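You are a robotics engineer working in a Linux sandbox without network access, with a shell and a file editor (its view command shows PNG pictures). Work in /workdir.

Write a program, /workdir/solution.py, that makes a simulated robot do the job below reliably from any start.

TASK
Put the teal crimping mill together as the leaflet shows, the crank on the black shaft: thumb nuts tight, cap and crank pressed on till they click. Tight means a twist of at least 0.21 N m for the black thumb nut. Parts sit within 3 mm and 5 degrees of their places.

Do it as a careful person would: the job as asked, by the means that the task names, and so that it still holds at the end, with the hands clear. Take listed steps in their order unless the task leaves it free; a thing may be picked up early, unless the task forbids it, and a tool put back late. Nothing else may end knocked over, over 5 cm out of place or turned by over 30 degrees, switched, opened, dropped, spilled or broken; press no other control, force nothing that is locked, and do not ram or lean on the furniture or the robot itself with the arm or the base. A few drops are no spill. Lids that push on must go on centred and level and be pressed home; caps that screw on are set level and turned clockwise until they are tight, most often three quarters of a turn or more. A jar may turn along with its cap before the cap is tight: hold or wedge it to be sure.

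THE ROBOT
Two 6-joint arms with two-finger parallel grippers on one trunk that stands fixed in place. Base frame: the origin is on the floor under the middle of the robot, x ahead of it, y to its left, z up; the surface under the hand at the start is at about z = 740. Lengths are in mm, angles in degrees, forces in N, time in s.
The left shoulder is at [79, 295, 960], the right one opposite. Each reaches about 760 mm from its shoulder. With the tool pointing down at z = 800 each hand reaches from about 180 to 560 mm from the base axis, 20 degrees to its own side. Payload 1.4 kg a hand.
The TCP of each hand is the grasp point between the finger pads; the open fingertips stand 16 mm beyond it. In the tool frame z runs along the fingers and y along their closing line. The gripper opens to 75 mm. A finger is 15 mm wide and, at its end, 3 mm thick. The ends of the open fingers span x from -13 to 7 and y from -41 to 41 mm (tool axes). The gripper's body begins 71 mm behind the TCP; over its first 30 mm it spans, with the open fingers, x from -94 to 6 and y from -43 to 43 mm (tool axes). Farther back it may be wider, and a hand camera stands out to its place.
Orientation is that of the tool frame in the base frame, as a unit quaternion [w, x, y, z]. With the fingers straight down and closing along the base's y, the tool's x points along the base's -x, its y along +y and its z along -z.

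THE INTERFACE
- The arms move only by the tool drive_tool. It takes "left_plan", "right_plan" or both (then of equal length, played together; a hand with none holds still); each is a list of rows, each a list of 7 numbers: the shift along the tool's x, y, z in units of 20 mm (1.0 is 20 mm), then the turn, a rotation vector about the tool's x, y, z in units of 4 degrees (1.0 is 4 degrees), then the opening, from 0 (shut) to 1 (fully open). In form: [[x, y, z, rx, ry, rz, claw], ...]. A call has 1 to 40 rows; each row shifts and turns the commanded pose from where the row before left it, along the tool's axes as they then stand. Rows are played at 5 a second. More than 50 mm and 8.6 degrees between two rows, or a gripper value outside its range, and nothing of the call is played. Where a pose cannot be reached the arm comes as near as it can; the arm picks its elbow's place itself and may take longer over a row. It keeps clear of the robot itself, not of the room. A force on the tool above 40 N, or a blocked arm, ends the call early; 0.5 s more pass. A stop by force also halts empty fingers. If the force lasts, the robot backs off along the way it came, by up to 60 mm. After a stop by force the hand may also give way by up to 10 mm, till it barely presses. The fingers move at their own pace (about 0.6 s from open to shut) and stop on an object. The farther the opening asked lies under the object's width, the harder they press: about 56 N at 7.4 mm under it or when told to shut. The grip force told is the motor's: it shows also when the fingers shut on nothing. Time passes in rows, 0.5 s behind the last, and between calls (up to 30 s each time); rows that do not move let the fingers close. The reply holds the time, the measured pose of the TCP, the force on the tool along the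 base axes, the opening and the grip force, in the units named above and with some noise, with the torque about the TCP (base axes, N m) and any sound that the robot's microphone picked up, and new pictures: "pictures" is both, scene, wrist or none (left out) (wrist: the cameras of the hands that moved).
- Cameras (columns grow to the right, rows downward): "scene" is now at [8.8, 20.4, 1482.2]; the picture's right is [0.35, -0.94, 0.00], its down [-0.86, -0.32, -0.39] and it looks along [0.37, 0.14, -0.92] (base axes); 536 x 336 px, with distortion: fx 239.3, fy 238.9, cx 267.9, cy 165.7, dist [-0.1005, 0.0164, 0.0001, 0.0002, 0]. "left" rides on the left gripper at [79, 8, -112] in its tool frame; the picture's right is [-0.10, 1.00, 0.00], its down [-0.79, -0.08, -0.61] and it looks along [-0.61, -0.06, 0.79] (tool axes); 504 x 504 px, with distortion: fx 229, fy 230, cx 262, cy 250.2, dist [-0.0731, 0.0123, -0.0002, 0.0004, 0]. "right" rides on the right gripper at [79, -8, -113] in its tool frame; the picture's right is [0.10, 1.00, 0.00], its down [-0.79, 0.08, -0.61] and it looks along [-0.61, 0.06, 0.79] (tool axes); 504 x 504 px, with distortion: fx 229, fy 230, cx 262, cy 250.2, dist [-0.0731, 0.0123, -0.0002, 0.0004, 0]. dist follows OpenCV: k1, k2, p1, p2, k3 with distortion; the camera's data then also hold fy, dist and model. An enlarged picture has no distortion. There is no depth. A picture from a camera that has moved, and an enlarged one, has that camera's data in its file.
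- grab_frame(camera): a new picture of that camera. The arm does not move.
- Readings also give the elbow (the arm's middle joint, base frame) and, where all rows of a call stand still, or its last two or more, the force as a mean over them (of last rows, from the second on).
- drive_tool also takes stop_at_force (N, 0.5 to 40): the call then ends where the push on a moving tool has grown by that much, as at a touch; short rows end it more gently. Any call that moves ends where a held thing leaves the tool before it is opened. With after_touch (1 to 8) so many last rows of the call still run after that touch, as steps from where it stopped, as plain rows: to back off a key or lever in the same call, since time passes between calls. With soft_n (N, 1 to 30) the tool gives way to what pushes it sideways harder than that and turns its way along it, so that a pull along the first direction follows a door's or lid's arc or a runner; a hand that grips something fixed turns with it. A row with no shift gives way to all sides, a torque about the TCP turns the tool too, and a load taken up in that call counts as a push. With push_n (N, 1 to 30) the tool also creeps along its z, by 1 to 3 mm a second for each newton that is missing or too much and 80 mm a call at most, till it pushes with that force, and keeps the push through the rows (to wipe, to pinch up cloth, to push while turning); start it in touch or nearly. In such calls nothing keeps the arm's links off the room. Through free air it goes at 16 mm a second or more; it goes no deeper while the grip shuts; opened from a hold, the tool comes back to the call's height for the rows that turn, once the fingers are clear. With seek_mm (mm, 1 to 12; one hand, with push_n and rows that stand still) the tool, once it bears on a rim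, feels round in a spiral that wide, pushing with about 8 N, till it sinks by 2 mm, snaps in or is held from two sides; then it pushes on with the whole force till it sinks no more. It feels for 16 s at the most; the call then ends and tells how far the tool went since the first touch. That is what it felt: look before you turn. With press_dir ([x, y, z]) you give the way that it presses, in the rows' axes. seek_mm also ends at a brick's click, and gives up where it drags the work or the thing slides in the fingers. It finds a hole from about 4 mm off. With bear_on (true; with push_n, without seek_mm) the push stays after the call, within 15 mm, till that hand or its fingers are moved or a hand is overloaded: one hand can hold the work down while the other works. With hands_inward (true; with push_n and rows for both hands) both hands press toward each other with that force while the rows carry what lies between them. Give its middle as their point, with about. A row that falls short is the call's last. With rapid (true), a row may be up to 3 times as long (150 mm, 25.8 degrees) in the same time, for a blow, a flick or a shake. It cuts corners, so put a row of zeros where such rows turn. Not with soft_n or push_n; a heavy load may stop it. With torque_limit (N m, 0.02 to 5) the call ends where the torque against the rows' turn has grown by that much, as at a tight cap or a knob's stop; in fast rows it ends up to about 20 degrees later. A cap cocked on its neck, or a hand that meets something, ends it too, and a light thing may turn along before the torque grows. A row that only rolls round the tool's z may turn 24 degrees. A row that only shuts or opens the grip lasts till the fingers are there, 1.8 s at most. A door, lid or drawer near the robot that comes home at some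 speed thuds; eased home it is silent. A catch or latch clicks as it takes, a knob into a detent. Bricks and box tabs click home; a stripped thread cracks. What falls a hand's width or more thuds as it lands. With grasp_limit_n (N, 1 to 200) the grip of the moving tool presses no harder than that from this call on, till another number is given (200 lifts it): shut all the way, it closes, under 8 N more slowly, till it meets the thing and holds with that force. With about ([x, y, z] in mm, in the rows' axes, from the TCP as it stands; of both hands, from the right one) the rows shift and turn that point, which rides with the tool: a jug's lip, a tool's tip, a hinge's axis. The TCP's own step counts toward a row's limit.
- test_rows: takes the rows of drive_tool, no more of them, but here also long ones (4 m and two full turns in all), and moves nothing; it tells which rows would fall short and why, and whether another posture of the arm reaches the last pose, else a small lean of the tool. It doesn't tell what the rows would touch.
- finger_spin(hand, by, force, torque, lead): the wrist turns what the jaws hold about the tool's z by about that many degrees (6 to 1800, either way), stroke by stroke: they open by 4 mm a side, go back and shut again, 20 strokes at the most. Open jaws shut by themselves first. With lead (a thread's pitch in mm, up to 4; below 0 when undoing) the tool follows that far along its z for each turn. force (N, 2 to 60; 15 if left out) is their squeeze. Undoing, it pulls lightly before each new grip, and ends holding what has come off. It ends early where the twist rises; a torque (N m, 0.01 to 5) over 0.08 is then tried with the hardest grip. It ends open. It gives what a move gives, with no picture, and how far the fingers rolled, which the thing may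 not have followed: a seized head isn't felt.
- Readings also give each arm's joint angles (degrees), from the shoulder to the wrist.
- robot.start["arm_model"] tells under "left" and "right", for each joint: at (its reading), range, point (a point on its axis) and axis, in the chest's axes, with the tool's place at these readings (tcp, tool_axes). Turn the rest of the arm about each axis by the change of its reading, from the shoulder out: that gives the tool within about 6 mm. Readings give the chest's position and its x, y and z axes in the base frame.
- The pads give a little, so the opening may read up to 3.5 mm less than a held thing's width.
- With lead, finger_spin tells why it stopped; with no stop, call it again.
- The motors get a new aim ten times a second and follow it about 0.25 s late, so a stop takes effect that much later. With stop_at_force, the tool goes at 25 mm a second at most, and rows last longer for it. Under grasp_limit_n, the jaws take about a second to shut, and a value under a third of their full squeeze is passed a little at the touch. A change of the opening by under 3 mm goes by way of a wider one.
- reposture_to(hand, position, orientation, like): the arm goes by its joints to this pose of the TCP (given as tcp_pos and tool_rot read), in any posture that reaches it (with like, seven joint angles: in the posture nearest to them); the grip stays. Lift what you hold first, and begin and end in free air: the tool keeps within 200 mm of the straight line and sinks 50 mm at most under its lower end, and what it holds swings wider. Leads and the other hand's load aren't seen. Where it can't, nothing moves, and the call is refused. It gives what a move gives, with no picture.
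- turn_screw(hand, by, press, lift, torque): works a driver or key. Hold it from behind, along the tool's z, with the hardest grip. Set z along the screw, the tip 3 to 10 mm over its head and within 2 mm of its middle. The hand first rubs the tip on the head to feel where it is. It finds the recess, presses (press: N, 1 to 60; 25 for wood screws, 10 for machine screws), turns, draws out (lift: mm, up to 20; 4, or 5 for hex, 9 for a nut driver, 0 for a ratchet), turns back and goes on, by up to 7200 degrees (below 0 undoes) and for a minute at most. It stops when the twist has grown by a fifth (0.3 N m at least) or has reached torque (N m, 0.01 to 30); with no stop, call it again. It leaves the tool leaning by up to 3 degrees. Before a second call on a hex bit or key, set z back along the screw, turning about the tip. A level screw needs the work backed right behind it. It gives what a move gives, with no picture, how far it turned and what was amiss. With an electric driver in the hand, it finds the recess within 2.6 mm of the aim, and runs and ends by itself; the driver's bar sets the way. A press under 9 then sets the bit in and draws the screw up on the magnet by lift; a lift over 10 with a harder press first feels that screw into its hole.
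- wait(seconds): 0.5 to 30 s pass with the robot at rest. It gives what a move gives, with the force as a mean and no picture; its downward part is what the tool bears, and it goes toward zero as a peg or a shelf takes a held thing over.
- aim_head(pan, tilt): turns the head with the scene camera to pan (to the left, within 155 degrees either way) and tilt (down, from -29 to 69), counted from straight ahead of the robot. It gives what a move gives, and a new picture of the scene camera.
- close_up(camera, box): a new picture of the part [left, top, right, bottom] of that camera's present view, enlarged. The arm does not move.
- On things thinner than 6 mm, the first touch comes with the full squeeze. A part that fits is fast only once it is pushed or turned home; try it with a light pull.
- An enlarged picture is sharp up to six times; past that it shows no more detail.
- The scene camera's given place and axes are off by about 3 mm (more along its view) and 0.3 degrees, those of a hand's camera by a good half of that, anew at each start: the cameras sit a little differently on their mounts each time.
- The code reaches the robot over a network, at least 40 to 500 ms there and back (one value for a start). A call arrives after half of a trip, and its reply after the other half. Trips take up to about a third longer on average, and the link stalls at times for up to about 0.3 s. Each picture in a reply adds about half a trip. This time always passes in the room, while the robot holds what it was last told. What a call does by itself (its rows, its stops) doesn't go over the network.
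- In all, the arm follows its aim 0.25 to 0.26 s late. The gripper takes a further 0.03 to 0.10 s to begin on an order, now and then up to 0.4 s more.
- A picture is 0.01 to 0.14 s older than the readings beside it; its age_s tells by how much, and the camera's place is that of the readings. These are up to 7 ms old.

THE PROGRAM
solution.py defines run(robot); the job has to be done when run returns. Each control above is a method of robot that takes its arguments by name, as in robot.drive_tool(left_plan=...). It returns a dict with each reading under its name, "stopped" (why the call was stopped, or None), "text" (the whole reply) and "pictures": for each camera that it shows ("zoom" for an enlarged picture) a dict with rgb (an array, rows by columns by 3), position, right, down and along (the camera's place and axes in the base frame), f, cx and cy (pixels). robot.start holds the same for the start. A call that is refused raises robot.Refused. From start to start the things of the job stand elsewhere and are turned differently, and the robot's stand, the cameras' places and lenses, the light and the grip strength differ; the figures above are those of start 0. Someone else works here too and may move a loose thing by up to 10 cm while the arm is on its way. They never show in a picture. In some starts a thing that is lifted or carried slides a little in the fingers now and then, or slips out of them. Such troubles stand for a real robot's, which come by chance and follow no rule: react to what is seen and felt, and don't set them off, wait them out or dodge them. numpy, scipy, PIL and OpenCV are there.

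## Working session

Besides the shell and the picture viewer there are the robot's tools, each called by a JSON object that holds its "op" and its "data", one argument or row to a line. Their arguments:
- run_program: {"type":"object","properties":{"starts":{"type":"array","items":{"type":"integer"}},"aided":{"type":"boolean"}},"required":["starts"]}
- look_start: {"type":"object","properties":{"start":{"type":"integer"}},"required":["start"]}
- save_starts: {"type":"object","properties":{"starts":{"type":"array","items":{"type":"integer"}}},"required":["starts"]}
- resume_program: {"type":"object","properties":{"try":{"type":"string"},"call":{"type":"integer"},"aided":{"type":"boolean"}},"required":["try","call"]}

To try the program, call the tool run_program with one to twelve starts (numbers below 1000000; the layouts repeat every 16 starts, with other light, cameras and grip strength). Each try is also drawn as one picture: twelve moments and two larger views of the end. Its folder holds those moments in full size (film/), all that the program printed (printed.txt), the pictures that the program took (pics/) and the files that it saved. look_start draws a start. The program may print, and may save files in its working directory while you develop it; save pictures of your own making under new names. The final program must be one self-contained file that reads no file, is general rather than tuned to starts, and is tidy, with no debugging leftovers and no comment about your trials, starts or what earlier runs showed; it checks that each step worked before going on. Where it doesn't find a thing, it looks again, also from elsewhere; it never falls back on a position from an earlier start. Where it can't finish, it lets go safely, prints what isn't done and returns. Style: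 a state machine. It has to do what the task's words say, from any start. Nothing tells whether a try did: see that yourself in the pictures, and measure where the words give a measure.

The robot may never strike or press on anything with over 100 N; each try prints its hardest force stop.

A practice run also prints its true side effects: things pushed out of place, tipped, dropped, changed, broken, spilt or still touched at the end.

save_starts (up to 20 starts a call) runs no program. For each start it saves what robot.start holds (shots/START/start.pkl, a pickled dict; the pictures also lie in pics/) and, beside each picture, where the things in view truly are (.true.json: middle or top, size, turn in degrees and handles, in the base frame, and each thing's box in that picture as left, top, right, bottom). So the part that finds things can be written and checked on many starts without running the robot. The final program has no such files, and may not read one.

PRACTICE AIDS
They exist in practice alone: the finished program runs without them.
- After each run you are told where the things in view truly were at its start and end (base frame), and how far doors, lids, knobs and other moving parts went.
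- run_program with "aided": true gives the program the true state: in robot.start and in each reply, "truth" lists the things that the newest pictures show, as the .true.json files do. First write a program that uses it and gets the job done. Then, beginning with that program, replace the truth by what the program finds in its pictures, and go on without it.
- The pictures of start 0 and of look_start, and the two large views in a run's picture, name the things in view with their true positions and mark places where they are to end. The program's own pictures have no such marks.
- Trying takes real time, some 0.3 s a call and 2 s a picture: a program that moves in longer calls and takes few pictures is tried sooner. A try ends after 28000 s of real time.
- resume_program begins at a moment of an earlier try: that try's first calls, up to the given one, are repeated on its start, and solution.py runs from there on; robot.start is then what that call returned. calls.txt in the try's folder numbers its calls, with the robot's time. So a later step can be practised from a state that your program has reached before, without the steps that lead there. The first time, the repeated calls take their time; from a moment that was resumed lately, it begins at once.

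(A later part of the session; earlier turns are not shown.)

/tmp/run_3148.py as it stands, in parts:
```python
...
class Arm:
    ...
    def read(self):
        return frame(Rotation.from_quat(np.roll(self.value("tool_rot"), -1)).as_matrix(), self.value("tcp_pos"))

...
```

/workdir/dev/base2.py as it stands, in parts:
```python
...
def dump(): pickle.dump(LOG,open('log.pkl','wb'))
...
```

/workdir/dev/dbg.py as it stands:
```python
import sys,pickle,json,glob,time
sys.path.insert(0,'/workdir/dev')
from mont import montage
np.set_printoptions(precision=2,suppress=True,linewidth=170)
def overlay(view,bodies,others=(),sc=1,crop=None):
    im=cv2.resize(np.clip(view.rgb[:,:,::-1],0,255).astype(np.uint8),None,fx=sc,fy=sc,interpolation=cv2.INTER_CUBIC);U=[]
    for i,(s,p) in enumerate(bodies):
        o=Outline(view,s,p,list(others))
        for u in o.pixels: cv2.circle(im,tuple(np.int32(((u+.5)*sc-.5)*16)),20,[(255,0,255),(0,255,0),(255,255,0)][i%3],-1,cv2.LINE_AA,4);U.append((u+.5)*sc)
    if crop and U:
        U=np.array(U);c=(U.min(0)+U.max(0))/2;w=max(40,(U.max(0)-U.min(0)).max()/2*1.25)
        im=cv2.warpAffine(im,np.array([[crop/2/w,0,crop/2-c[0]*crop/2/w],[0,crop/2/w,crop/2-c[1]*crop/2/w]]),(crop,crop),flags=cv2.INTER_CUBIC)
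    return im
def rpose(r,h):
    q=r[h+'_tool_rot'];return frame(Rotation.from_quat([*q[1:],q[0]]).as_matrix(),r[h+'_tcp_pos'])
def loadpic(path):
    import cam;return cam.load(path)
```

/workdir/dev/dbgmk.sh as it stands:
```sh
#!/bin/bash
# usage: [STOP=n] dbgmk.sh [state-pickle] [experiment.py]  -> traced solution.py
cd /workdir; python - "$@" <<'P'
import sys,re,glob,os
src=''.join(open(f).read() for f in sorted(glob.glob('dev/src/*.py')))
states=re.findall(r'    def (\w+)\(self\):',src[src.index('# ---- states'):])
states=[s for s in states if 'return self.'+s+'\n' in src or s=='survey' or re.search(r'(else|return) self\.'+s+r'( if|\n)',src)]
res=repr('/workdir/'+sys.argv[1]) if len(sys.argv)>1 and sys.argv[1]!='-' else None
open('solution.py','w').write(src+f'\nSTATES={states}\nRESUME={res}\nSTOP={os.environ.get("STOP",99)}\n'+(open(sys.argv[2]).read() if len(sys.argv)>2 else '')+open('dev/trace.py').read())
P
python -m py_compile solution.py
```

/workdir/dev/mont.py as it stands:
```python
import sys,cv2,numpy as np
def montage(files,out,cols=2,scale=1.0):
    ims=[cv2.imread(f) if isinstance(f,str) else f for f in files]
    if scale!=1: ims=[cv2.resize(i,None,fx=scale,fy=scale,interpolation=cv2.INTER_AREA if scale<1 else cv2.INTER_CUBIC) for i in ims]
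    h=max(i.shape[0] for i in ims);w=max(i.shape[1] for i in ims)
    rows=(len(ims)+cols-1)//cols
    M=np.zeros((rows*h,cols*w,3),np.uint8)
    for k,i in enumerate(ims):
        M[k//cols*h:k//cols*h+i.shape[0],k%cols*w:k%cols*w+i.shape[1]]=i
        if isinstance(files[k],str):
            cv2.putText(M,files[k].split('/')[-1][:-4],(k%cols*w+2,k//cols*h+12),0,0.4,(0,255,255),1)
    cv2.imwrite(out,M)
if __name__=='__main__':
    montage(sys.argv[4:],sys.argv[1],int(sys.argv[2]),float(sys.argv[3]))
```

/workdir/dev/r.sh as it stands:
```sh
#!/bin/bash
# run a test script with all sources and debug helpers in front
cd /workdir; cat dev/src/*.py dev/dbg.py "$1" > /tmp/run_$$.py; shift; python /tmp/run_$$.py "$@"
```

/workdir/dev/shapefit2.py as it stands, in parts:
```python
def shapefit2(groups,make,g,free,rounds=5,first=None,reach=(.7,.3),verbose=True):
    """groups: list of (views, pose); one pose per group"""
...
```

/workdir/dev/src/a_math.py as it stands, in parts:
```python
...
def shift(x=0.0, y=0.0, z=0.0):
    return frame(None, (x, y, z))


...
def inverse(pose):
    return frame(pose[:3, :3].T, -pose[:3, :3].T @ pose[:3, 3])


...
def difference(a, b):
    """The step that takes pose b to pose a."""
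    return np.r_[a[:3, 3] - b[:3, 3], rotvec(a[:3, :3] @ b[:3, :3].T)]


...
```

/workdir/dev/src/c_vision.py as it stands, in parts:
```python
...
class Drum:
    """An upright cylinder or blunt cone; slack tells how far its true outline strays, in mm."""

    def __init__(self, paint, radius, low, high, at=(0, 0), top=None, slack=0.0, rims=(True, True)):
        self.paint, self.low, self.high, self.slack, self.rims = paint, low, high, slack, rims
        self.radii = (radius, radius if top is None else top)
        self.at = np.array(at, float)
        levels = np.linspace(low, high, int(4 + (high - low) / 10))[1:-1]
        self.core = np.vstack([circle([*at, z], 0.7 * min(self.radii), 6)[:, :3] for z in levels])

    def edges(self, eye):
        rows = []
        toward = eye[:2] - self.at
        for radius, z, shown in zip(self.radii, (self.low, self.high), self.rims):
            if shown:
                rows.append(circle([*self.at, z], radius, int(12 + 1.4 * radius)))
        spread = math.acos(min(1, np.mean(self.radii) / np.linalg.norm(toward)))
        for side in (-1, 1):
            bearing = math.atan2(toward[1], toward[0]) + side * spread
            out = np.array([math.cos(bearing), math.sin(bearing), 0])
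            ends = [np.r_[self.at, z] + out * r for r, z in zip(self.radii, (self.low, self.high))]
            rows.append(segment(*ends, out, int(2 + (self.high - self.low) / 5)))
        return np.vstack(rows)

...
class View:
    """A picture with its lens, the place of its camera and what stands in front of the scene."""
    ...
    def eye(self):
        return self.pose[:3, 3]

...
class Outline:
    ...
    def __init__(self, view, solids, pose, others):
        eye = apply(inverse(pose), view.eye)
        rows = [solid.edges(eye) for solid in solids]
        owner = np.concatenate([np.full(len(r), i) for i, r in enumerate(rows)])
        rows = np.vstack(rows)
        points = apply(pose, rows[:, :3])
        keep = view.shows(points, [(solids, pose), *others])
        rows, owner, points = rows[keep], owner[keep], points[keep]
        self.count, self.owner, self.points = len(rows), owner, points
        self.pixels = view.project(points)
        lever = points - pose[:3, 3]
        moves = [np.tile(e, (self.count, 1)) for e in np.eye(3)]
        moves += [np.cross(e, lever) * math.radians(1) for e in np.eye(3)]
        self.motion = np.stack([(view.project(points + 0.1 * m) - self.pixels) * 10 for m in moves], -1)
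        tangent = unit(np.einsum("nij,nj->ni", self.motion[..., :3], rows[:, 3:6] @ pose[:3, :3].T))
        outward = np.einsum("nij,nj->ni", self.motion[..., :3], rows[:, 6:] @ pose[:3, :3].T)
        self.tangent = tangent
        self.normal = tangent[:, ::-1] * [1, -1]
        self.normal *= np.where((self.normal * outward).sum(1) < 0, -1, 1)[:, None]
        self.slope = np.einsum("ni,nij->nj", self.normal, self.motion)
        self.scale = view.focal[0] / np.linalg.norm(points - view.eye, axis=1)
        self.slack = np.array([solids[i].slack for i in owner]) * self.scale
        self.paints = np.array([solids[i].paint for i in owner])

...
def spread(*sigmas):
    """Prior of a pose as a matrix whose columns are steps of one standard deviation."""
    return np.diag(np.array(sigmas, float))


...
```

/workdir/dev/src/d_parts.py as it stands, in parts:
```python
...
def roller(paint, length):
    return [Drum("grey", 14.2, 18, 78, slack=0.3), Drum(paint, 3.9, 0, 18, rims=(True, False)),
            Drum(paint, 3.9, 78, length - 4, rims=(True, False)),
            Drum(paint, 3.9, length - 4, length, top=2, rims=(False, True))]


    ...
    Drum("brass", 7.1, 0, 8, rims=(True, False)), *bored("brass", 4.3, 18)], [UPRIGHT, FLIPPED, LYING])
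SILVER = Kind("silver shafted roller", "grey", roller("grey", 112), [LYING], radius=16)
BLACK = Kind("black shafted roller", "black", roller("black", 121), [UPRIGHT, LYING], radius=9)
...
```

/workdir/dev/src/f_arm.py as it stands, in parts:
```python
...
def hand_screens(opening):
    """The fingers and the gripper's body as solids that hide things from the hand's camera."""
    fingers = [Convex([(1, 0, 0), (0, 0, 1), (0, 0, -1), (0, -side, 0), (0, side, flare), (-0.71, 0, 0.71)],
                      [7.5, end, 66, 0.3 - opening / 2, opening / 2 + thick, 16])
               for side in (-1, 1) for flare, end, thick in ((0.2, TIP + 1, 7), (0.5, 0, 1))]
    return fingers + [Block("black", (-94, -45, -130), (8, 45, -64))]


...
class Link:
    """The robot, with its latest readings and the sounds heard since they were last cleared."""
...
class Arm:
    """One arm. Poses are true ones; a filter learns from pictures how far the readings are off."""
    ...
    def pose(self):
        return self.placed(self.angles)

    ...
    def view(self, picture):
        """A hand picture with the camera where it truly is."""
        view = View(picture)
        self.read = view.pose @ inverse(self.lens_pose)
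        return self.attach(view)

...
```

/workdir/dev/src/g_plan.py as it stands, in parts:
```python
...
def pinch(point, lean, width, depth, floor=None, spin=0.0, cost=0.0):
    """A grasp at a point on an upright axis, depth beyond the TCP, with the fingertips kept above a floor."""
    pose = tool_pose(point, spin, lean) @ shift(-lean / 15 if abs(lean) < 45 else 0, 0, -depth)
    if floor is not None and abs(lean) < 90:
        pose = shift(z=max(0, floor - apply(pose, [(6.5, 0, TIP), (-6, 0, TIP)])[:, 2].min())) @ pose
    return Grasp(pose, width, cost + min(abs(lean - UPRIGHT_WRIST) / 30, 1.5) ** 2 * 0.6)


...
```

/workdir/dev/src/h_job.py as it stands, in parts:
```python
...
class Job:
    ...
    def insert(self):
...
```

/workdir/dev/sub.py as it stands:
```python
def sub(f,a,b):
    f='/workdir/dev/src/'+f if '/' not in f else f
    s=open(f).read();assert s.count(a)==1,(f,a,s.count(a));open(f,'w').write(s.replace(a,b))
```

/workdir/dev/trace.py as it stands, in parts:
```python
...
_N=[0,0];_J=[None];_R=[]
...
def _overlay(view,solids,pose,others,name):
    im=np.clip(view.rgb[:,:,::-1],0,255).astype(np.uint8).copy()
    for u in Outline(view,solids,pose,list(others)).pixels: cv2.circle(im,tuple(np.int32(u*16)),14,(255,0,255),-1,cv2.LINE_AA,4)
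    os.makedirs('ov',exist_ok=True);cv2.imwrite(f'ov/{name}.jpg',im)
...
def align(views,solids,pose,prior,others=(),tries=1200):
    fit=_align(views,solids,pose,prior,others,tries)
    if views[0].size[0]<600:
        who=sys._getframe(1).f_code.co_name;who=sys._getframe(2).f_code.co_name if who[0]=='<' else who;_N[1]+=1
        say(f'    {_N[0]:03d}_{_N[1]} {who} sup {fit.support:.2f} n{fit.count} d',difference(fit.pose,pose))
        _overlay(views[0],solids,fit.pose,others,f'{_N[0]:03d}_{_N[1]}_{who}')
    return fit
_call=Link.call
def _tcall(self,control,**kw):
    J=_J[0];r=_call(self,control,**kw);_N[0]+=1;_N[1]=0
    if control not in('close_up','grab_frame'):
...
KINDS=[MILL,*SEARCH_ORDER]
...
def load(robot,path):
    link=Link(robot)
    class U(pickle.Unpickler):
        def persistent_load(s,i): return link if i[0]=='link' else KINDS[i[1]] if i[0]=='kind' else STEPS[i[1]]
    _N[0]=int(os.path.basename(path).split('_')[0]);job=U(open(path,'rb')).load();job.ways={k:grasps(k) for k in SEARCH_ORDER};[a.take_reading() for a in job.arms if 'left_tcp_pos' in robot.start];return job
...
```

View /tmp/m.jpg

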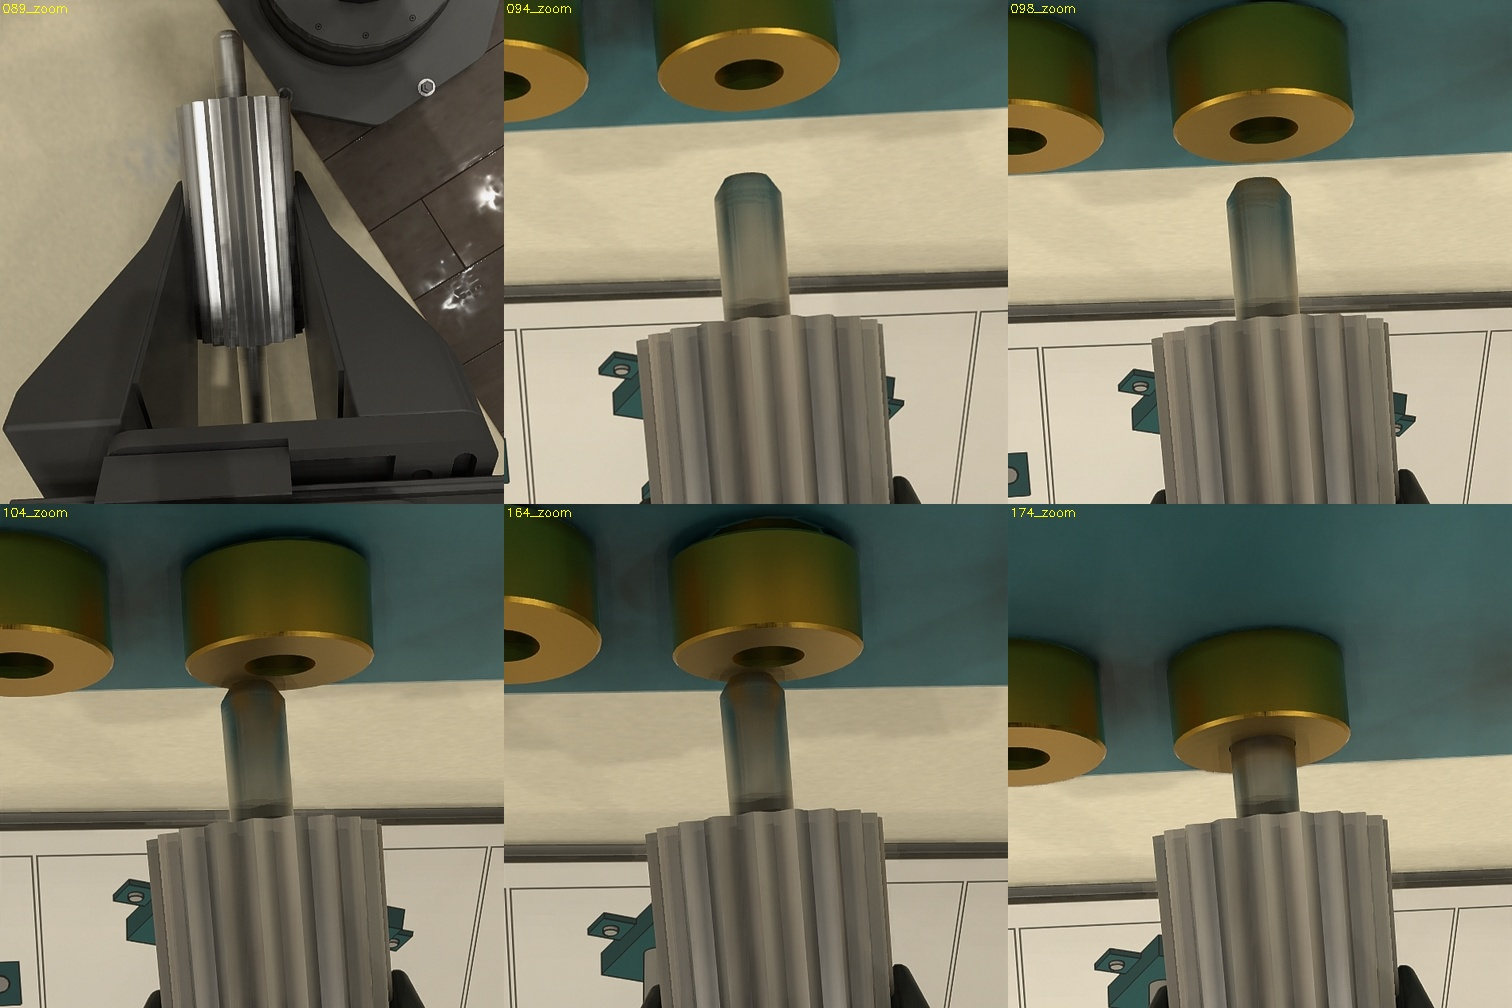

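```bash
cd /workdir; python - <<'E'
import sys;sys.path.insert(0,'dev')
from sub import sub
sub('c_vision.py','''    """An upright cylinder or blunt cone; slack tells how far its true outline strays, in mm."""''','''    """An upright cylinder or blunt cone; slack tells how far flutes or teeth stand out of it and sink into it."""''')
sub('c_vision.py','''ends = [np.r_[self.at, z] + out * r for r, z in''','''ends = [np.r_[self.at, z] + out * (r + 0.8 * self.slack) for r, z in''')
sub('c_vision.py','''self.slack = np.array([solids[i].slack for i in owner]) * self.scale''','''self.slack = np.array([solids[i].slack for i in owner]) * (self.normal * outward).sum(1)''')
E
cat dev/cam.py | head -30; cat runs/022_start1/pics/089_zoom.json; ls runs/022_start1/st
```

```text
import json,cv2,numpy as np
def load(path):
    path=path.rsplit('.',1)[0] if path.endswith(('.png','.json')) else path
    d=json.load(open(path+'.json'))
    for k in ('position','right','down','along','dist'):
        if k in d: d[k]=np.array(d[k],float)
    d['rgb']=cv2.imread(path+'.png')[:,:,::-1].copy()
    return d
def ray(pic,u,v):
    x=(u-pic['cx'])/pic['f'];y=(v-pic['cy'])/pic.get('fy',pic['f'])
    if 'dist' in pic:
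        k=pic['dist'];x0,y0=x,y
        for i in range(20):
            r=x*x+y*y;s=1+k[0]*r+k[1]*r*r;x=x0/s;y=y0/s
    return x*pic['right']+y*pic['down']+pic['along']
def on_z(pic,u,v,z):
    d=ray(pic,u,v);return pic['position']+d*(z-pic['position'][2])/d[2]
{"position": [263.9, 200.8, 927.3], "right": [-0.8432, 0.5313, -0.0815], "down": [0.5218, 0.8455, 0.1136], "along": [0.1293, 0.0532, -0.9901], "f": 548.3, "cx": 241.1, "cy": 252.4, "age_s": 0.039}0_survey.pkl
13_approach.pkl
19_grasp.pkl
22_carry.pkl
23_line_up.pkl
26_insert.pkl
37_release.pkl
40_approach.pkl
40_plan.pkl
47_grasp.pkl
50_carry.pkl
51_line_up.pkl
54_insert.pkl
65_release.pkl
68_approach.pkl
68_plan.pkl
72_grasp.pkl
75_carry.pkl
77_line_up.pkl
80_insert.pkl
8_plan.pkl
```

```bash
cd /workdir; cat dev/mock.py | head -40; python - <<'E'
import sys;sys.path.insert(0,'dev')
from sub import sub
sub('dev/trace.py',"        _overlay(views[0],solids,fit.pose,others,f'{_N[0]:03d}_{_N[1]}_{who}')\n","""        _overlay(views[0],solids,fit.pose,others,f'{_N[0]:03d}_{_N[1]}_{who}')
        J=_J[0];m=J.move if J else None
        with open('fits.pkl','ab') as f: pickle.dump(dict(id=f'{_N[0]:03d}_{_N[1]}',who=who,kind=next((k.name for k in KINDS if k.solids is solids),'mill'),pose=pose,fit=fit.pose,prior=prior,support=fit.support,
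            views=[dict(f=v.focal[0],c=v.centre+.5,pose=v.pose.copy(),tool=v.screens[0][1].copy() if v.screens else None,width=getattr(v,'width',None),read=getattr(v,'read',None)) for v in views],done=len(J.done) if J else 0,mill=J.room.mill.pose if J else None,truth=list(_R)),f)
""")
sub('dev/trace.py',"_call=Link.call\n","""_attach=Arm.attach
def _tattach(self,view):
    view.width=self.width
    if not hasattr(view,'read'): view.read=view.pose.copy()
    return _attach(self,view)
Arm.attach=_tattach
_call=Link.call
""")
E
cat >> dev/dbg.py <<'E'
def loadfits(run):
    out=[]
    with open(run+'/fits.pkl','rb') as f:
        while True:
            try: out.append(pickle.load(f))
            except EOFError: break
    metas=[(p,json.load(open(p))) for p in sorted(glob.glob(run+'/pics/*.json')) if 'true' not in p]
    for e in out:
        for v in e['views']:
            v['path']=min(metas,key=lambda m:abs(m[1]['f']-v['f'])+abs(m[1]['cx']-v['c'][0])+np.abs(m[1]['position']-v['read'][:3,3]).sum())[0]
    return out
def fitviews(e):
    vs=[]
    for v in e['views']:
        w=View(loadpic(v['path']));w.pose=v['pose'].copy();w.screens=[(hand_screens(v['width']),v['tool'])] if v['tool'] is not None else [];vs.append(w)
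    return vs
exec(open('/workdir/dev/shapefit2.py').read())
E
cat > /tmp/a.py <<'E'
d='runs/022_start1/pics/'
lens=inverse(rpose(pickle.load(open('shots/1/start.pkl','rb')),'left'))@View(loadpic(d+'000_left')).pose
cam=shift(2.2,.2,-2)@lens
def V(n,w):
    v=View(loadpic(d+n));v.pose=cam.copy();v.screens=[(hand_screens(w),np.eye(4))];return v
way=pinch((0,0,62),60,28.4,6).pose;way2=pinch((0,0,45),60,28.4,6).pose
def make(g,L=112):
    return [Drum("grey", g['R'], g['a'], g['b'], slack=0.5), Drum("grey", g['r'], g['c'], g['a'], rims=(False, False)),Drum("grey", g['t'], 0, g['c'], top=g['r'],rims=(True, False)),
            Drum("grey", g['r'], g['b'], L - g['c2'], rims=(False, False)),
            Drum("grey", g['r'], L - g['c2'], L, top=g['t2'], rims=(False, True))]
g=dict(R=14,a=18,b=78,r=3.95,c=2,t=2.6,c2=3,t2=2.3)
S=make(g);ims=[]
v=V('089_zoom',28)
for w in (way,way2):
    f=align([v],S,inverse(w),spread(3,1,3,1,2,1),tries=3000);print(f.support,difference(f.pose,inverse(w)))
    if not ims or f.support>best.support: best=f;W=w
    ims=[1]
P=best.pose
G=[([v]+[V(n,28) for n in ('094_zoom',)],P),([V('084_zoom',44)],shift(z=32)@P)]
f=align(G[1][0],S,G[1][1],spread(5,5,5,2,2,4),tries=5000);G[1]=(G[1][0],f.pose);print(f.support)
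g2,poses,tags=shapefit2(G,make,g,list(g),first=spread(1,1,1,.5,.5,.5),rounds=6)
print(difference(poses[0],inverse(W)))
S=make(g2)
for n in ['089','094','098','104','108','114','118','164']:
    f=align([V(n+'_zoom',28)],S,poses[0],spread(3,1,3,1,4,1),tries=0);print(n,round(f.support,2),difference(f.pose,poses[0]))
montage_=np.hstack([overlay(G[0][0][0],[(S,poses[0])]),overlay(G[0][0][1],[(S,poses[0])]),overlay(G[1][0][0],[(S,poses[1])])]);cv2.imwrite('/tmp/m.jpg',montage_)
E
dev/r.sh /tmp/a.py
```

```text
# blind kinematic mock: catches plain coding errors (alignments are faked as perfect)
import sys,pickle,os,runpy,numpy as np
os.makedirs('/tmp/mock',exist_ok=True);os.chdir('/tmp/mock')
G=runpy.run_path('/workdir/solution.py');G=G['run'].__globals__;globals().update({k:v for k,v in G.items() if not k.startswith('__')})
n=int(sys.argv[1]);D=pickle.load(open(f'/workdir/runs/009_start{n}/survey.pkl','rb'))
class R:
    class Refused(Exception): pass
    def __init__(s):
        s.start=pickle.load(open(f'/workdir/shots/{n}/start.pkl','rb'));s.r=dict(s.start);s.k=0
        s.K={h:Kinematics(s.start['arm_model'][h],shift(0,0,960)) for h in('left','right')}
        s.T={h:frame(Rotation.from_quat(np.roll(s.r[h+'_tool_rot'],-1)).as_matrix(),s.r[h+'_tcp_pos']) for h in s.K};s.T0=dict(s.T)
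    def rep(s,**p): s.r={**s.r,'t':s.r['t']+1,'stopped':None,'text':'','pictures':p};return s.r
    def drive_tool(s,**kw):
        for h in s.K:
            for row in kw.get(h+'_plan',[]):
                assert np.linalg.norm(row[:3])<=2.5 and (np.linalg.norm(row[3:6])<=2.15 or np.linalg.norm(row[3:5])<.01 and abs(row[5])<=6),row
                s.T[h]=s.T[h]@frame(rotation(np.array(row[3:6])*4),np.array(row[:3])*20);w=row[6]*75
                if w==0: w=G['_J'][0].move.way.width-1
                q=s.K[h].solve(s.T[h])[0];assert s.K[h].margin(q)>-1,q
                s.r={**s.r,h+'_tcp_pos':s.T[h][:3,3],h+'_tool_rot':np.roll(Rotation.from_matrix(s.T[h][:3,:3]).as_quat(),1),h+'_width':w,h+'_joint angles':np.insert(q,2,0)}
        return s.rep()
    def aim_head(s,**k): s.k=0;return s.rep(scene=D['scene'])
    def pic(s,h):
        p=dict(s.start['pictures'][h]);M=s.T[h]@inverse(s.T0[h]);p['position']=apply(M,p['position'])
        for k in('right','down','along'): p[k]=M[:3,:3]@p[k]
        return p
    def close_up(s,camera,box):
        if camera=='scene': s.k+=1;return s.rep(zoom=D['tiles'][(s.k-1)%6])
        return s.rep(zoom=s.pic(camera))
    def grab_frame(s,camera): return s.rep(**{camera:s.pic(camera)})
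    def test_rows(s,**k): return dict(text='every row is in reach',stopped=None)
    def __getattr__(s,k): return lambda **kw:s.rep()
al=G['align'];lk=G['likeness']
G['align']=lambda views,solids,pose,prior,others=(),tries=0: al(views,solids,pose,prior,others,tries) if views[0].size[0]>600 else Fit(pose,np.eye(6)*10,.9,100)
G['likeness']=lambda view,kind,fit,others: lk(view,kind,fit,others) if view.size[0]>600 else .8
G['run'](R())
0.5161290322580645 [-15.59  -2.48  -1.05   0.32   3.03  -0.58]
0.7972972972972973 [ 1.02  0.12  0.38 -0.12 -0.41  0.24]
0.8703703703703703
{'R': 14.37, 'a': 18.1, 'b': 78.65, 'r': 4.02, 'c': 1.94, 't': 2.69, 'c2': 2.07, 't2': 2.63}
[ 0.76  0.04  1.38  0.51 -0.11  0.56]
089 0.82 [-0.11 -0.01  0.17  0.01 -0.26 -0.  ]
094 0.98 [ 0.03 -0.01 -0.09  0.09 -0.02 -0.14]
098 0.96 [-0.04 -0.03  0.15  0.08 -0.04 -0.12]
104 0.72 [ 0.01 -0.03 -0.    0.06  0.15 -0.1 ]
108 0.91 [ 0.1  -0.01 -0.22  0.02  0.15 -0.02]
114 0.77 [ 0.04 -0.06  0.04  0.05  0.1  -0.13]
118 0.87 [ 0.09 -0.08 -0.11  0.06  0.25 -0.11]
164 0.79 [ 0.1  -0.18 -0.2   0.11  0.22 -0.18]
```

View /tmp/m.jpg

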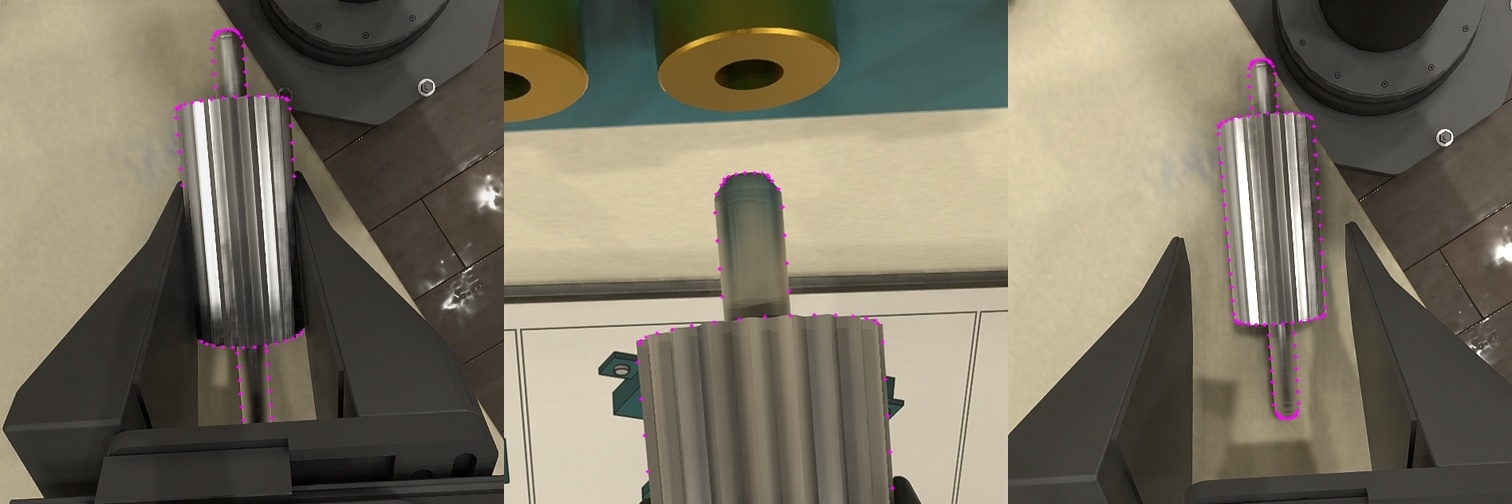

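```bash
cd /workdir; python - <<'E'
import sys;sys.path.insert(0,'dev')
from sub import sub
sub('d_parts.py','''    return [Drum("grey", 14.2, 18, 78, slack=0.3), Drum(paint, 3.9, 0, 18, rims=(True, False)),
            Drum(paint, 3.9, 78, length - 4, rims=(True, False)),
            Drum(paint, 3.9, length - 4, length, top=2, rims=(False, True))]''','''    return [Drum("grey", 14.25, 18, 78.2, slack=0.5), Drum(paint, 2.65, 0, 2, top=4, rims=(True, False)),
            Drum(paint, 4, 2, 18, rims=(False, False)), Drum(paint, 4, 78.2, length - 2, rims=(False, False)),
            Drum(paint, 4, length - 2, length, top=2.65, rims=(False, True))]''')
sub('d_parts.py','roller("grey", 112)','roller("grey", 111.7)')
E
cat > dev/tr.sh <<'E'
#!/bin/bash
# show the trace of the last (or given) run from a pattern on; V=1 shows drive calls too
cd /workdir; d=${2:-$(ls -d runs/* | tail -1)}; echo $d
sed -n "/${1:-.}/,\$p" $d/trace.txt | sed -E 's/ +/ /g; s/\[ /[/g; s/ \]/]/g; s/drive_ //; s/sight_//; s/-0\. /0 /g; s/-0\.\]/0]/g; s/([0-9])\.( |\])/\1\2/g' | cut -c1-${W:-220} | ( [ -n "$V" ] && cat || grep -vE '^ [0-9]+ [lr] n[0-9]+ F \[[^]]*\] w [0-9.]+$' )
E
STOP=5 dev/dbgmk.sh runs/022_start1/st/68_approach.pkl
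```

```text
(no output)
```

{"op": "resume_program", "data": {
  "try": "runs/022_start1",
  "call": 68,
  "aided": true
}}

```text
start 1: the program ran to its end; ended at 317 s after 118 calls; force stops 0; side effects: none; picture: runs/023_start1/film.png
truly, at the start (base frame, mm): brass bush middle [375.0, 348.0, 749.0], turned 104.0 degrees; silver shafted roller middle [279.0, 211.0, 754.0], turned 151.0 degrees; nylon gear middle [312.0, -57.0, 748.0], turned 68.0 degrees; brass bush middle [593.0, 41.0, 749.0], turned 128.0 degrees; black shafted roller middle [523.0, 290.0, 808.0], turned -64.0 degrees; nylon gear middle [421.0, -97.0, 748.0], turned -76.0 degrees; bridge bar middle [546.0, -179.0, 762.0], turned -97.0 degrees; black thumb nut middle [309.0, 82.0, 748.0], turned 67.0 degrees; black thumb nut middle [388.0, 51.0, 748.0], turned 175.0 degrees; red shaft cap middle [401.0, 125.0, 746.0], turned 85.0 degrees; red crank middle [302.0, -197.0, 749.0], turned -1.0 degrees; roller block middle [538.0, 258.0, 753.0], turned -64.0 degrees; parts board middle [520.0, -175.0, 752.0], turned -97.0 degrees; pink crepe daisy middle [463.0, 460.0, 781.0], turned -90.0 degrees; large petal middle [354.0, -410.0, 767.0], turned 0.0 degrees; name plate middle [348.0, 515.0, 769.0], turned -90.0 degrees
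truly, at the end (base frame, mm): silver shafted roller middle [478.0, 55.0, 804.0], turned 99.0 degrees; nylon gear middle [312.0, -57.0, 748.0], turned 68.0 degrees; black shafted roller middle [478.0, 25.0, 808.0], turned -93.0 degrees; nylon gear middle [421.0, -97.0, 748.0], turned -76.0 degrees; bridge bar middle [478.0, 40.0, 831.0], turned -90.0 degrees; black thumb nut middle [309.0, 82.0, 748.0], turned 67.0 degrees; black thumb nut middle [388.0, 51.0, 748.0], turned 175.0 degrees; red shaft cap middle [401.0, 125.0, 746.0], turned 85.0 degrees; red crank middle [302.0, -197.0, 749.0], turned -1.0 degrees; parts board middle [520.0, -175.0, 752.0], turned -97.0 degrees; roller block middle [538.0, 258.0, 753.0], turned -64.0 degrees; leaflet middle [764.0, 65.0, 873.0], turned -97.0 degrees; name plate middle [348.0, 515.0, 769.0], turned -90.0 degrees; slotted block middle [348.0, 515.0, 749.0], turned -90.0 degrees; pink crepe daisy middle [463.0, 460.0, 781.0], turned -90.0 degrees; dry foam block middle [353.0, 735.0, 766.0], turned -88.0 degrees
```

```bash
cd /workdir; dev/tr.sh
```

```text
runs/023_start1
approach [68] t=129 silver shafted roller (left)
 070_1 part sup 0.90 n108 d [-4.3 -0.4 0 -0.5 0.3 -0.1]
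 070_2 part sup 0.56 n108 d [-2.9 -0.8 0 0.1 -0.1 -2]
 = off target [-229 107.6 6.2 -62 67.2 28.4]
 truth [279.0, 211.0, 754.0] tilt 90 yaw 151.0 z [740.0, 769.0] believed [274 213.6 754]
grasp [72] t=141 silver shafted roller (left)
 075_1 grip sup 0.88 n69 d [1.6 -1.9 -0.1 0 0 -0.2]
 075_2 grip sup 0.64 n74 d [2 -1.6 -3 2.8 -1 1.2]
 = off target [-228.8 106.7 34.9 -61.7 67.5 28.3] grip [0.4 -0.1 0.3 0 -0.1 0]
 truth [280.0, 211.0, 783.0] tilt 90 yaw 151.0 z [768.0, 797.0] believed [274.4 212.6 782.7]
carry [75] t=144 silver shafted roller (left)
 = off target [-0.1 -0.8 31.9 -0.1 0.1 0] grip [0.4 -0.1 0.3 0 -0.1 0]
line_up [77] t=152 silver shafted roller (left)
 079_1 mill sup 0.69 n535 d [1.6 0.6 1.3 -0.4 -0.2 0.5]
 079_2 grip sup 0.88 n114 d [0 -0.1 -0.1 0 -0.1 0]
 079_3 grip sup 0.89 n114 d [-0.1 -0.1 0 0.1 -0.2 0]
 = off target [-0.3 -0.7 28 0.1 -0.1 0] grip [0.5 -0.1 0.3 0 -0.2 0]
 truth [477.0, 54.0, 832.0] tilt 0 yaw 100.0 z [776.0, 888.0] believed [475.5 56.4 831.9]
insert [80] t=155 silver shafted roller (left)
 083_1 mill sup 0.55 n529 d [0.5 0.5 0.3 0 0 0.2]
 083_2 mill sup 0.55 n529 d [0.5 0.5 0.3 0 0 0.2]
 083_3 grip sup 0.89 n114 d [-0.2 0 0.1 0 0 0]
 083_4 grip sup 0.90 n114 d [-0.2 0 0.1 0 0 0]
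 sink 7.637933090258002 [-2.1 -0.2 2.4 0 0.8 0]
 sink 0 [-1.5 0.2 -0.9 0 0.8 0]
 089_1 mill sup 0.58 n387 d [-0.2 -0.1 -0.9 0 0 0]
 089_2 grip sup 0.82 n72 d [-1.9 -0.1 0.3 0 0 0]
 089_3 grip sup 0.76 n70 d [-5.9 -0.9 1.4 0.1 -2 0]
 miss [-2.3 0.4 0.2 -0.1 0.7 0]
 = off target [-2.3 0.4 0.2 -0.1 0.7 0] grip [1.2 0.1 -1.7 0 -0.2 0]
 truth [478.0, 56.0, 804.0] tilt 0 yaw 99.0 z [748.0, 860.0] believed [474.3 57.7 804.1]
release [89] t=165 silver shafted roller (left)
 = off target [0 0 0 0 0 0]
 truth [479.0, 55.0, 804.0] tilt 0 yaw 99.0 z [748.0, 860.0] believed [475.8 57.2 803.9]
plan [92] t=170 black shafted roller (right)
 left final lean 12 w 7.8 from [520.9 292.6 748] to [475.9 27.2 748] err [0.7 0.1 0.1 0.9 2.3 -0.8 1.1 0.1 0.8 -0.5 -0.6 0 0.1 0.1 -0.3] mount [-2.2 -0.2 2]
approach [92] t=170 black shafted roller (right)
 094_1 part sup 0.82 n111 d [-0.1 1.3 -2 0.4 0.4 0.7]
 = off target [45.3 265.9 -0.1 0.1 0.1 0]
 truth [523.0, 290.0, 808.0] tilt 0 yaw -64.0 z [748.0, 869.0] believed [521.3 293 808.4]
grasp [96] t=180 black shafted roller (right)
 099_1 grip sup 0.81 n90 d [-0.1 -0.6 -0.2 0 0 0]
 099_2 grip sup 0.82 n90 d [-0.1 -0.6 -1 0 0.6 0.2]
 = off target [42.5 264.6 25 0.1 1 0] grip [1 0 0.3 -0.1 0.1 0]
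 truth [521.0, 290.0, 833.0] tilt 1 yaw -64.0 z [773.0, 894.0] believed [519.4 291.7 833.5]
carry [99] t=183 black shafted roller (right)
 = off target [2.2 -12.3 32.4 -0.3 -0.5 0] grip [1 0 0.3 -0.1 0.1 0]
line_up [100] t=190 black shafted roller (right)
 102_1 mill sup 0.80 n632 d [0.8 0 1.8 0 0 0]
 102_2 grip sup 0.92 n125 d [-0.3 0 0.1 -0.1 0 0]
 102_3 grip sup 0.90 n125 d [-0.4 -0.2 0.7 -0.5 -0.2 0]
 105_1 mill sup 0.74 n559 d [0.1 0.8 0.7 0 -0.1 0.1]
 105_2 grip sup 0.88 n109 d [0 -0.1 -0.1 -0.1 0 0]
 105_3 grip sup 0.86 n109 d [0 -0.1 0.6 -0.3 -0.3 0]
 = off target [-1.1 -0.2 28.1 0 0.3 0] grip [1.2 -0.2 0.2 0.1 0 0]
 truth [477.0, 25.0, 838.0] tilt 0 yaw -93.0 z [777.0, 898.0] believed [475.1 27.1 836.6]
insert [106] t=196 black shafted roller (right)
 109_1 mill sup 0.74 n562 d [0 -0.1 0.2 0 0 0]
 109_2 grip sup 0.89 n103 d [0.1 -0.2 -0.1 -0.1 0 0]
 109_3 grip sup 0.88 n105 d [0 -0.2 0.5 -0.3 -0.3 0]
 sink 7.760111838822468 [-0.4 0.8 0.4 0.2 0.4 0]
 sink 0 [-0.3 0.6 -1.9 0.1 0.2 0]
 115_1 mill sup 0.73 n466 d [0 0.4 -0.4 0.1 0 0]
 115_2 grip sup 0.93 n98 d [0.4 -0.5 -0.4 -0.1 0 0]
 115_3 grip sup 0.94 n97 d [0.5 -0.6 0 -0.3 -0.2 0]
 miss [0 -1 -1.8 -0.2 0 0]
 = off target [0 -1 -1.8 -0.2 0 0] grip [0.6 -0.6 0.9 0.2 -0.1 0]
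 truth [478.0, 26.0, 808.0] tilt 0 yaw -94.0 z [748.0, 869.0] believed [475.9 26.4 806.7]
release [115] t=204 black shafted roller (right)
 = off target [0 0 0 0 0 0]
 truth [478.0, 25.0, 808.0] tilt 0 yaw -94.0 z [748.0, 869.0] believed [475.9 27.2 808.5]
plan [118] t=210 bridge bar
 121_1 fit_fingers sup 0.87 n84 d [2.2 -1.6 -1.8 0.1 0 -0.1]
 122_1 mill sup 0.77 n451 d [16.3 17.6 12.9 2.1 -4.5 -1.5]
 125_1 mill sup 0.73 n534 d [-1.2 -0.2 0.1 0.3 0 -0.2]
 right final lean 32 w 32 from [544.3 -176.6 758] to [475.8 42.2 827] err [-1.1 1.4 0.3 3 -1.5 -2.5 7.8 2.2 5 0.5 0.2 0.2 -0.2 0 0.1] mount [-1.5 -2 2.1]
approach [125] t=232 bridge bar
 127_1 part sup 0.89 n139 d [-4.8 -5.3 -2.9 -0.1 -0.2 -0.3]
 130_1 part sup 0.89 n138 d [-0.5 1.5 0.2 0 -0.1 0.2]
 = off target [65.5 -220.2 -69.1 0 -0.1 -7.1]
 truth [546.0, -179.0, 762.0] tilt 0 yaw -97.0 z [758.0, 766.0] believed [541.3 -178 761.9]
grasp [132] t=243 bridge bar
 135_1 grip sup 0.84 n130 d [2.8 1.8 -0.4 0.1 0 0]
 135_2 grip sup 0.85 n130 d [2.8 1.9 -0.4 0.2 0 0]
 = off target [62.1 -220.7 -45.2 -0.4 0.3 -7.1] grip [-2.1 0.2 1.6 0 -0.1 -0.1]
 truth [543.0, -179.0, 786.0] tilt 1 yaw -97.0 z [781.0, 791.0] believed [538 -178.4 785.8]
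carry [135] t=246 bridge bar
 = off target [-2.4 -0.5 55.1 -0.3 0.2 0.2] grip [-2.1 0.2 1.6 0 -0.1 -0.1]
line_up [136] t=251 bridge bar
 138_1 mill sup 0.81 n145 d [0.3 1 1.9 0.3 -0.1 -0.1]
 138_2 grip sup 0.78 n216 d [0 -0.3 0 0 0 0]
 138_3 grip sup 0.77 n216 d [0 -0.2 0 0.1 0.2 -0.1]
 = off target [2.3 0.1 53.8 0.1 -0.4 -0.4] grip [-1.8 0.1 1.5 0 -0.2 -0.1]
 truth [478.0, 41.0, 885.0] tilt 0 yaw -90.0 z [881.0, 889.0] believed [478.1 42.4 884.8]
insert [139] t=254 bridge bar
 142_1 mill sup 0.84 n141 d [0.7 -1.5 0 0 0 -0.2]
 142_2 grip sup 0.81 n216 d [0 0 0 0 0 0]
 142_3 grip sup 0.80 n216 d [0 0 0 0 0.2 0]
 sink 31.43620917564897 [-1.2 -1 32.9 -0.2 0.3 0]
 sink 23.43620917564897 [2.5 2.5 32.6 1 -0.8 0]
 148_1 mill sup 0.77 n159 d [-1.4 -0.5 -1.5 0 0.3 -0.1]
 148_2 grip sup 0.80 n210 d [0 0 0 0 0 0]
 148_3 grip sup 0.79 n210 d [0 0 0 0 0.1 0]
 miss [1.8 1.8 33.1 0.8 -1.1 0.2]
 152_1 mill sup 0.86 n140 d [1.3 0.4 1.8 0.1 -0.1 0]
 152_2 grip sup 0.78 n216 d [0 0 0 0 0 0]
 152_3 grip sup 0.78 n216 d [0 0 -0.1 0 0.2 0]
 sink 28.81900014008852 [0.2 -0.4 32.3 0 0 -0.3]
 157_1 mill sup 0.82 n148 d [-0.9 -0.4 -2.5 0 0.3 -0.2]
 157_2 grip sup 0.80 n210 d [0 0.1 0 0 0 0]
 157_3 grip sup 0.80 n210 d [0 0 0 0 0 0]
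 miss [-0.6 -1.8 33.7 -0.1 -0.3 0]
 sink 32.44287374330884 [-0.5 1.3 34.6 -0.1 0.1 -0.3]
 sink 24.442873743308837 [3.2 5.5 33.8 1.3 -0.9 0]
 162_1 mill sup 0.76 n161 d [-0.9 0.3 0.2 -0.1 0.2 0.1]
 162_2 grip sup 0.79 n206 d [0 0.1 0 0 0 0]
 162_3 grip sup 0.79 n206 d [0 0.1 0 0 -0.1 0]
 miss [2.8 3.7 33.2 1.1 -1.2 0]
 sink 32.978690114803385 [-4.2 -6.3 24.5 -1.5 1.5 -0.1]
 sink 16.471806079344105 [-0.9 -1.6 21.3 0.1 0.2 0.1]
 167_1 mill sup 0.68 n190 d [0.2 -0.9 0.2 0 -0.7 0.4]
 167_2 grip sup 0.84 n166 d [0 0.1 -0.1 0.1 0 0]
 167_3 grip sup 0.84 n166 d [0 0.1 -0.1 0.1 -0.1 0]
 miss [-1.1 -2 20.5 0.1 0.9 -0.2]
 sink 21.28741192245093 [-4.6 -3.3 21.3 -0.4 0.6 -0.2]
 sink 13.268595233204337 [-2.3 -1.3 19.9 0.3 0.2 -0.1]
 172_1 mill sup 0.61 n183 d [-1.5 1.7 -1.5 0 0 0.1]
 172_2 grip sup 0.77 n180 d [0 -0.1 0.1 0.1 0 0]
 172_3 grip sup 0.77 n180 d [0 -0.1 0.1 0.1 -0.1 0]
 miss [-2.5 -3.9 21 0.1 0 0]
 sink 18.765470965731424 [0.4 -0.2 22.2 0 0.1 0.2]
 176_1 mill sup 0.73 n194 d [0.6 -0.6 0.8 0.1 -0.1 -0.1]
 176_2 grip sup 0.84 n172 d [0 0 0 0.1 0 0]
 176_3 grip sup 0.84 n172 d [0 0 0 0.1 0 0]
 miss [-0.8 -0.8 21.1 -0.2 0.1 0.3]
 sink 21.289132173930852 [-2.4 -0.5 22.1 -0.5 0.4 -0.3]
 sink 13.289132173930852 [0.1 1.1 11.7 -0.3 -0.1 0]
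 sink 3.7495194326440924 [-0.1 1.5 1.5 -0.5 0.3 0]
 sink 0 [0.1 1.5 1.7 -0.2 -0.1 -0.2]
 183_1 mill sup 0.63 n202 d [-1 1.5 -0.5 -0.3 -0.1 -0.1]
 183_2 grip sup 0.82 n137 d [0.1 -0.1 -0.1 0.5 -0.1 0]
 183_3 grip sup 0.78 n137 d [0.1 0 -0.1 0.6 -0.2 -0.1]
 miss [0 -1.9 1.6 0.4 -0.1 0]
 = off target [0 -1.9 1.6 0.4 -0.1 0] grip [-1.8 0.1 1.6 0.2 -0.9 0]
 truth [478.0, 40.0, 831.0] tilt 0 yaw -90.0 z [827.0, 835.0] believed [475.8 40.3 832.6]
release [183] t=311 bridge bar
 = off target [0 0 0 0 0 0]
 truth [478.0, 40.0, 831.0] tilt 0 yaw -90.0 z [827.0, 835.0] believed [475.8 42.2 831]
plan [186] t=317 thumb nut (left)
```

```bash
cd /workdir; d=runs/023_start1; python dev/mont.py /tmp/m.jpg 3 1.0 $d/ov/{142_1_sight_mill,157_1_sight_mill,157_2_sight_grip,176_1_sight_mill,183_1_sight_mill,183_2_sight_grip}.jpg
```

```text
(no output)
```

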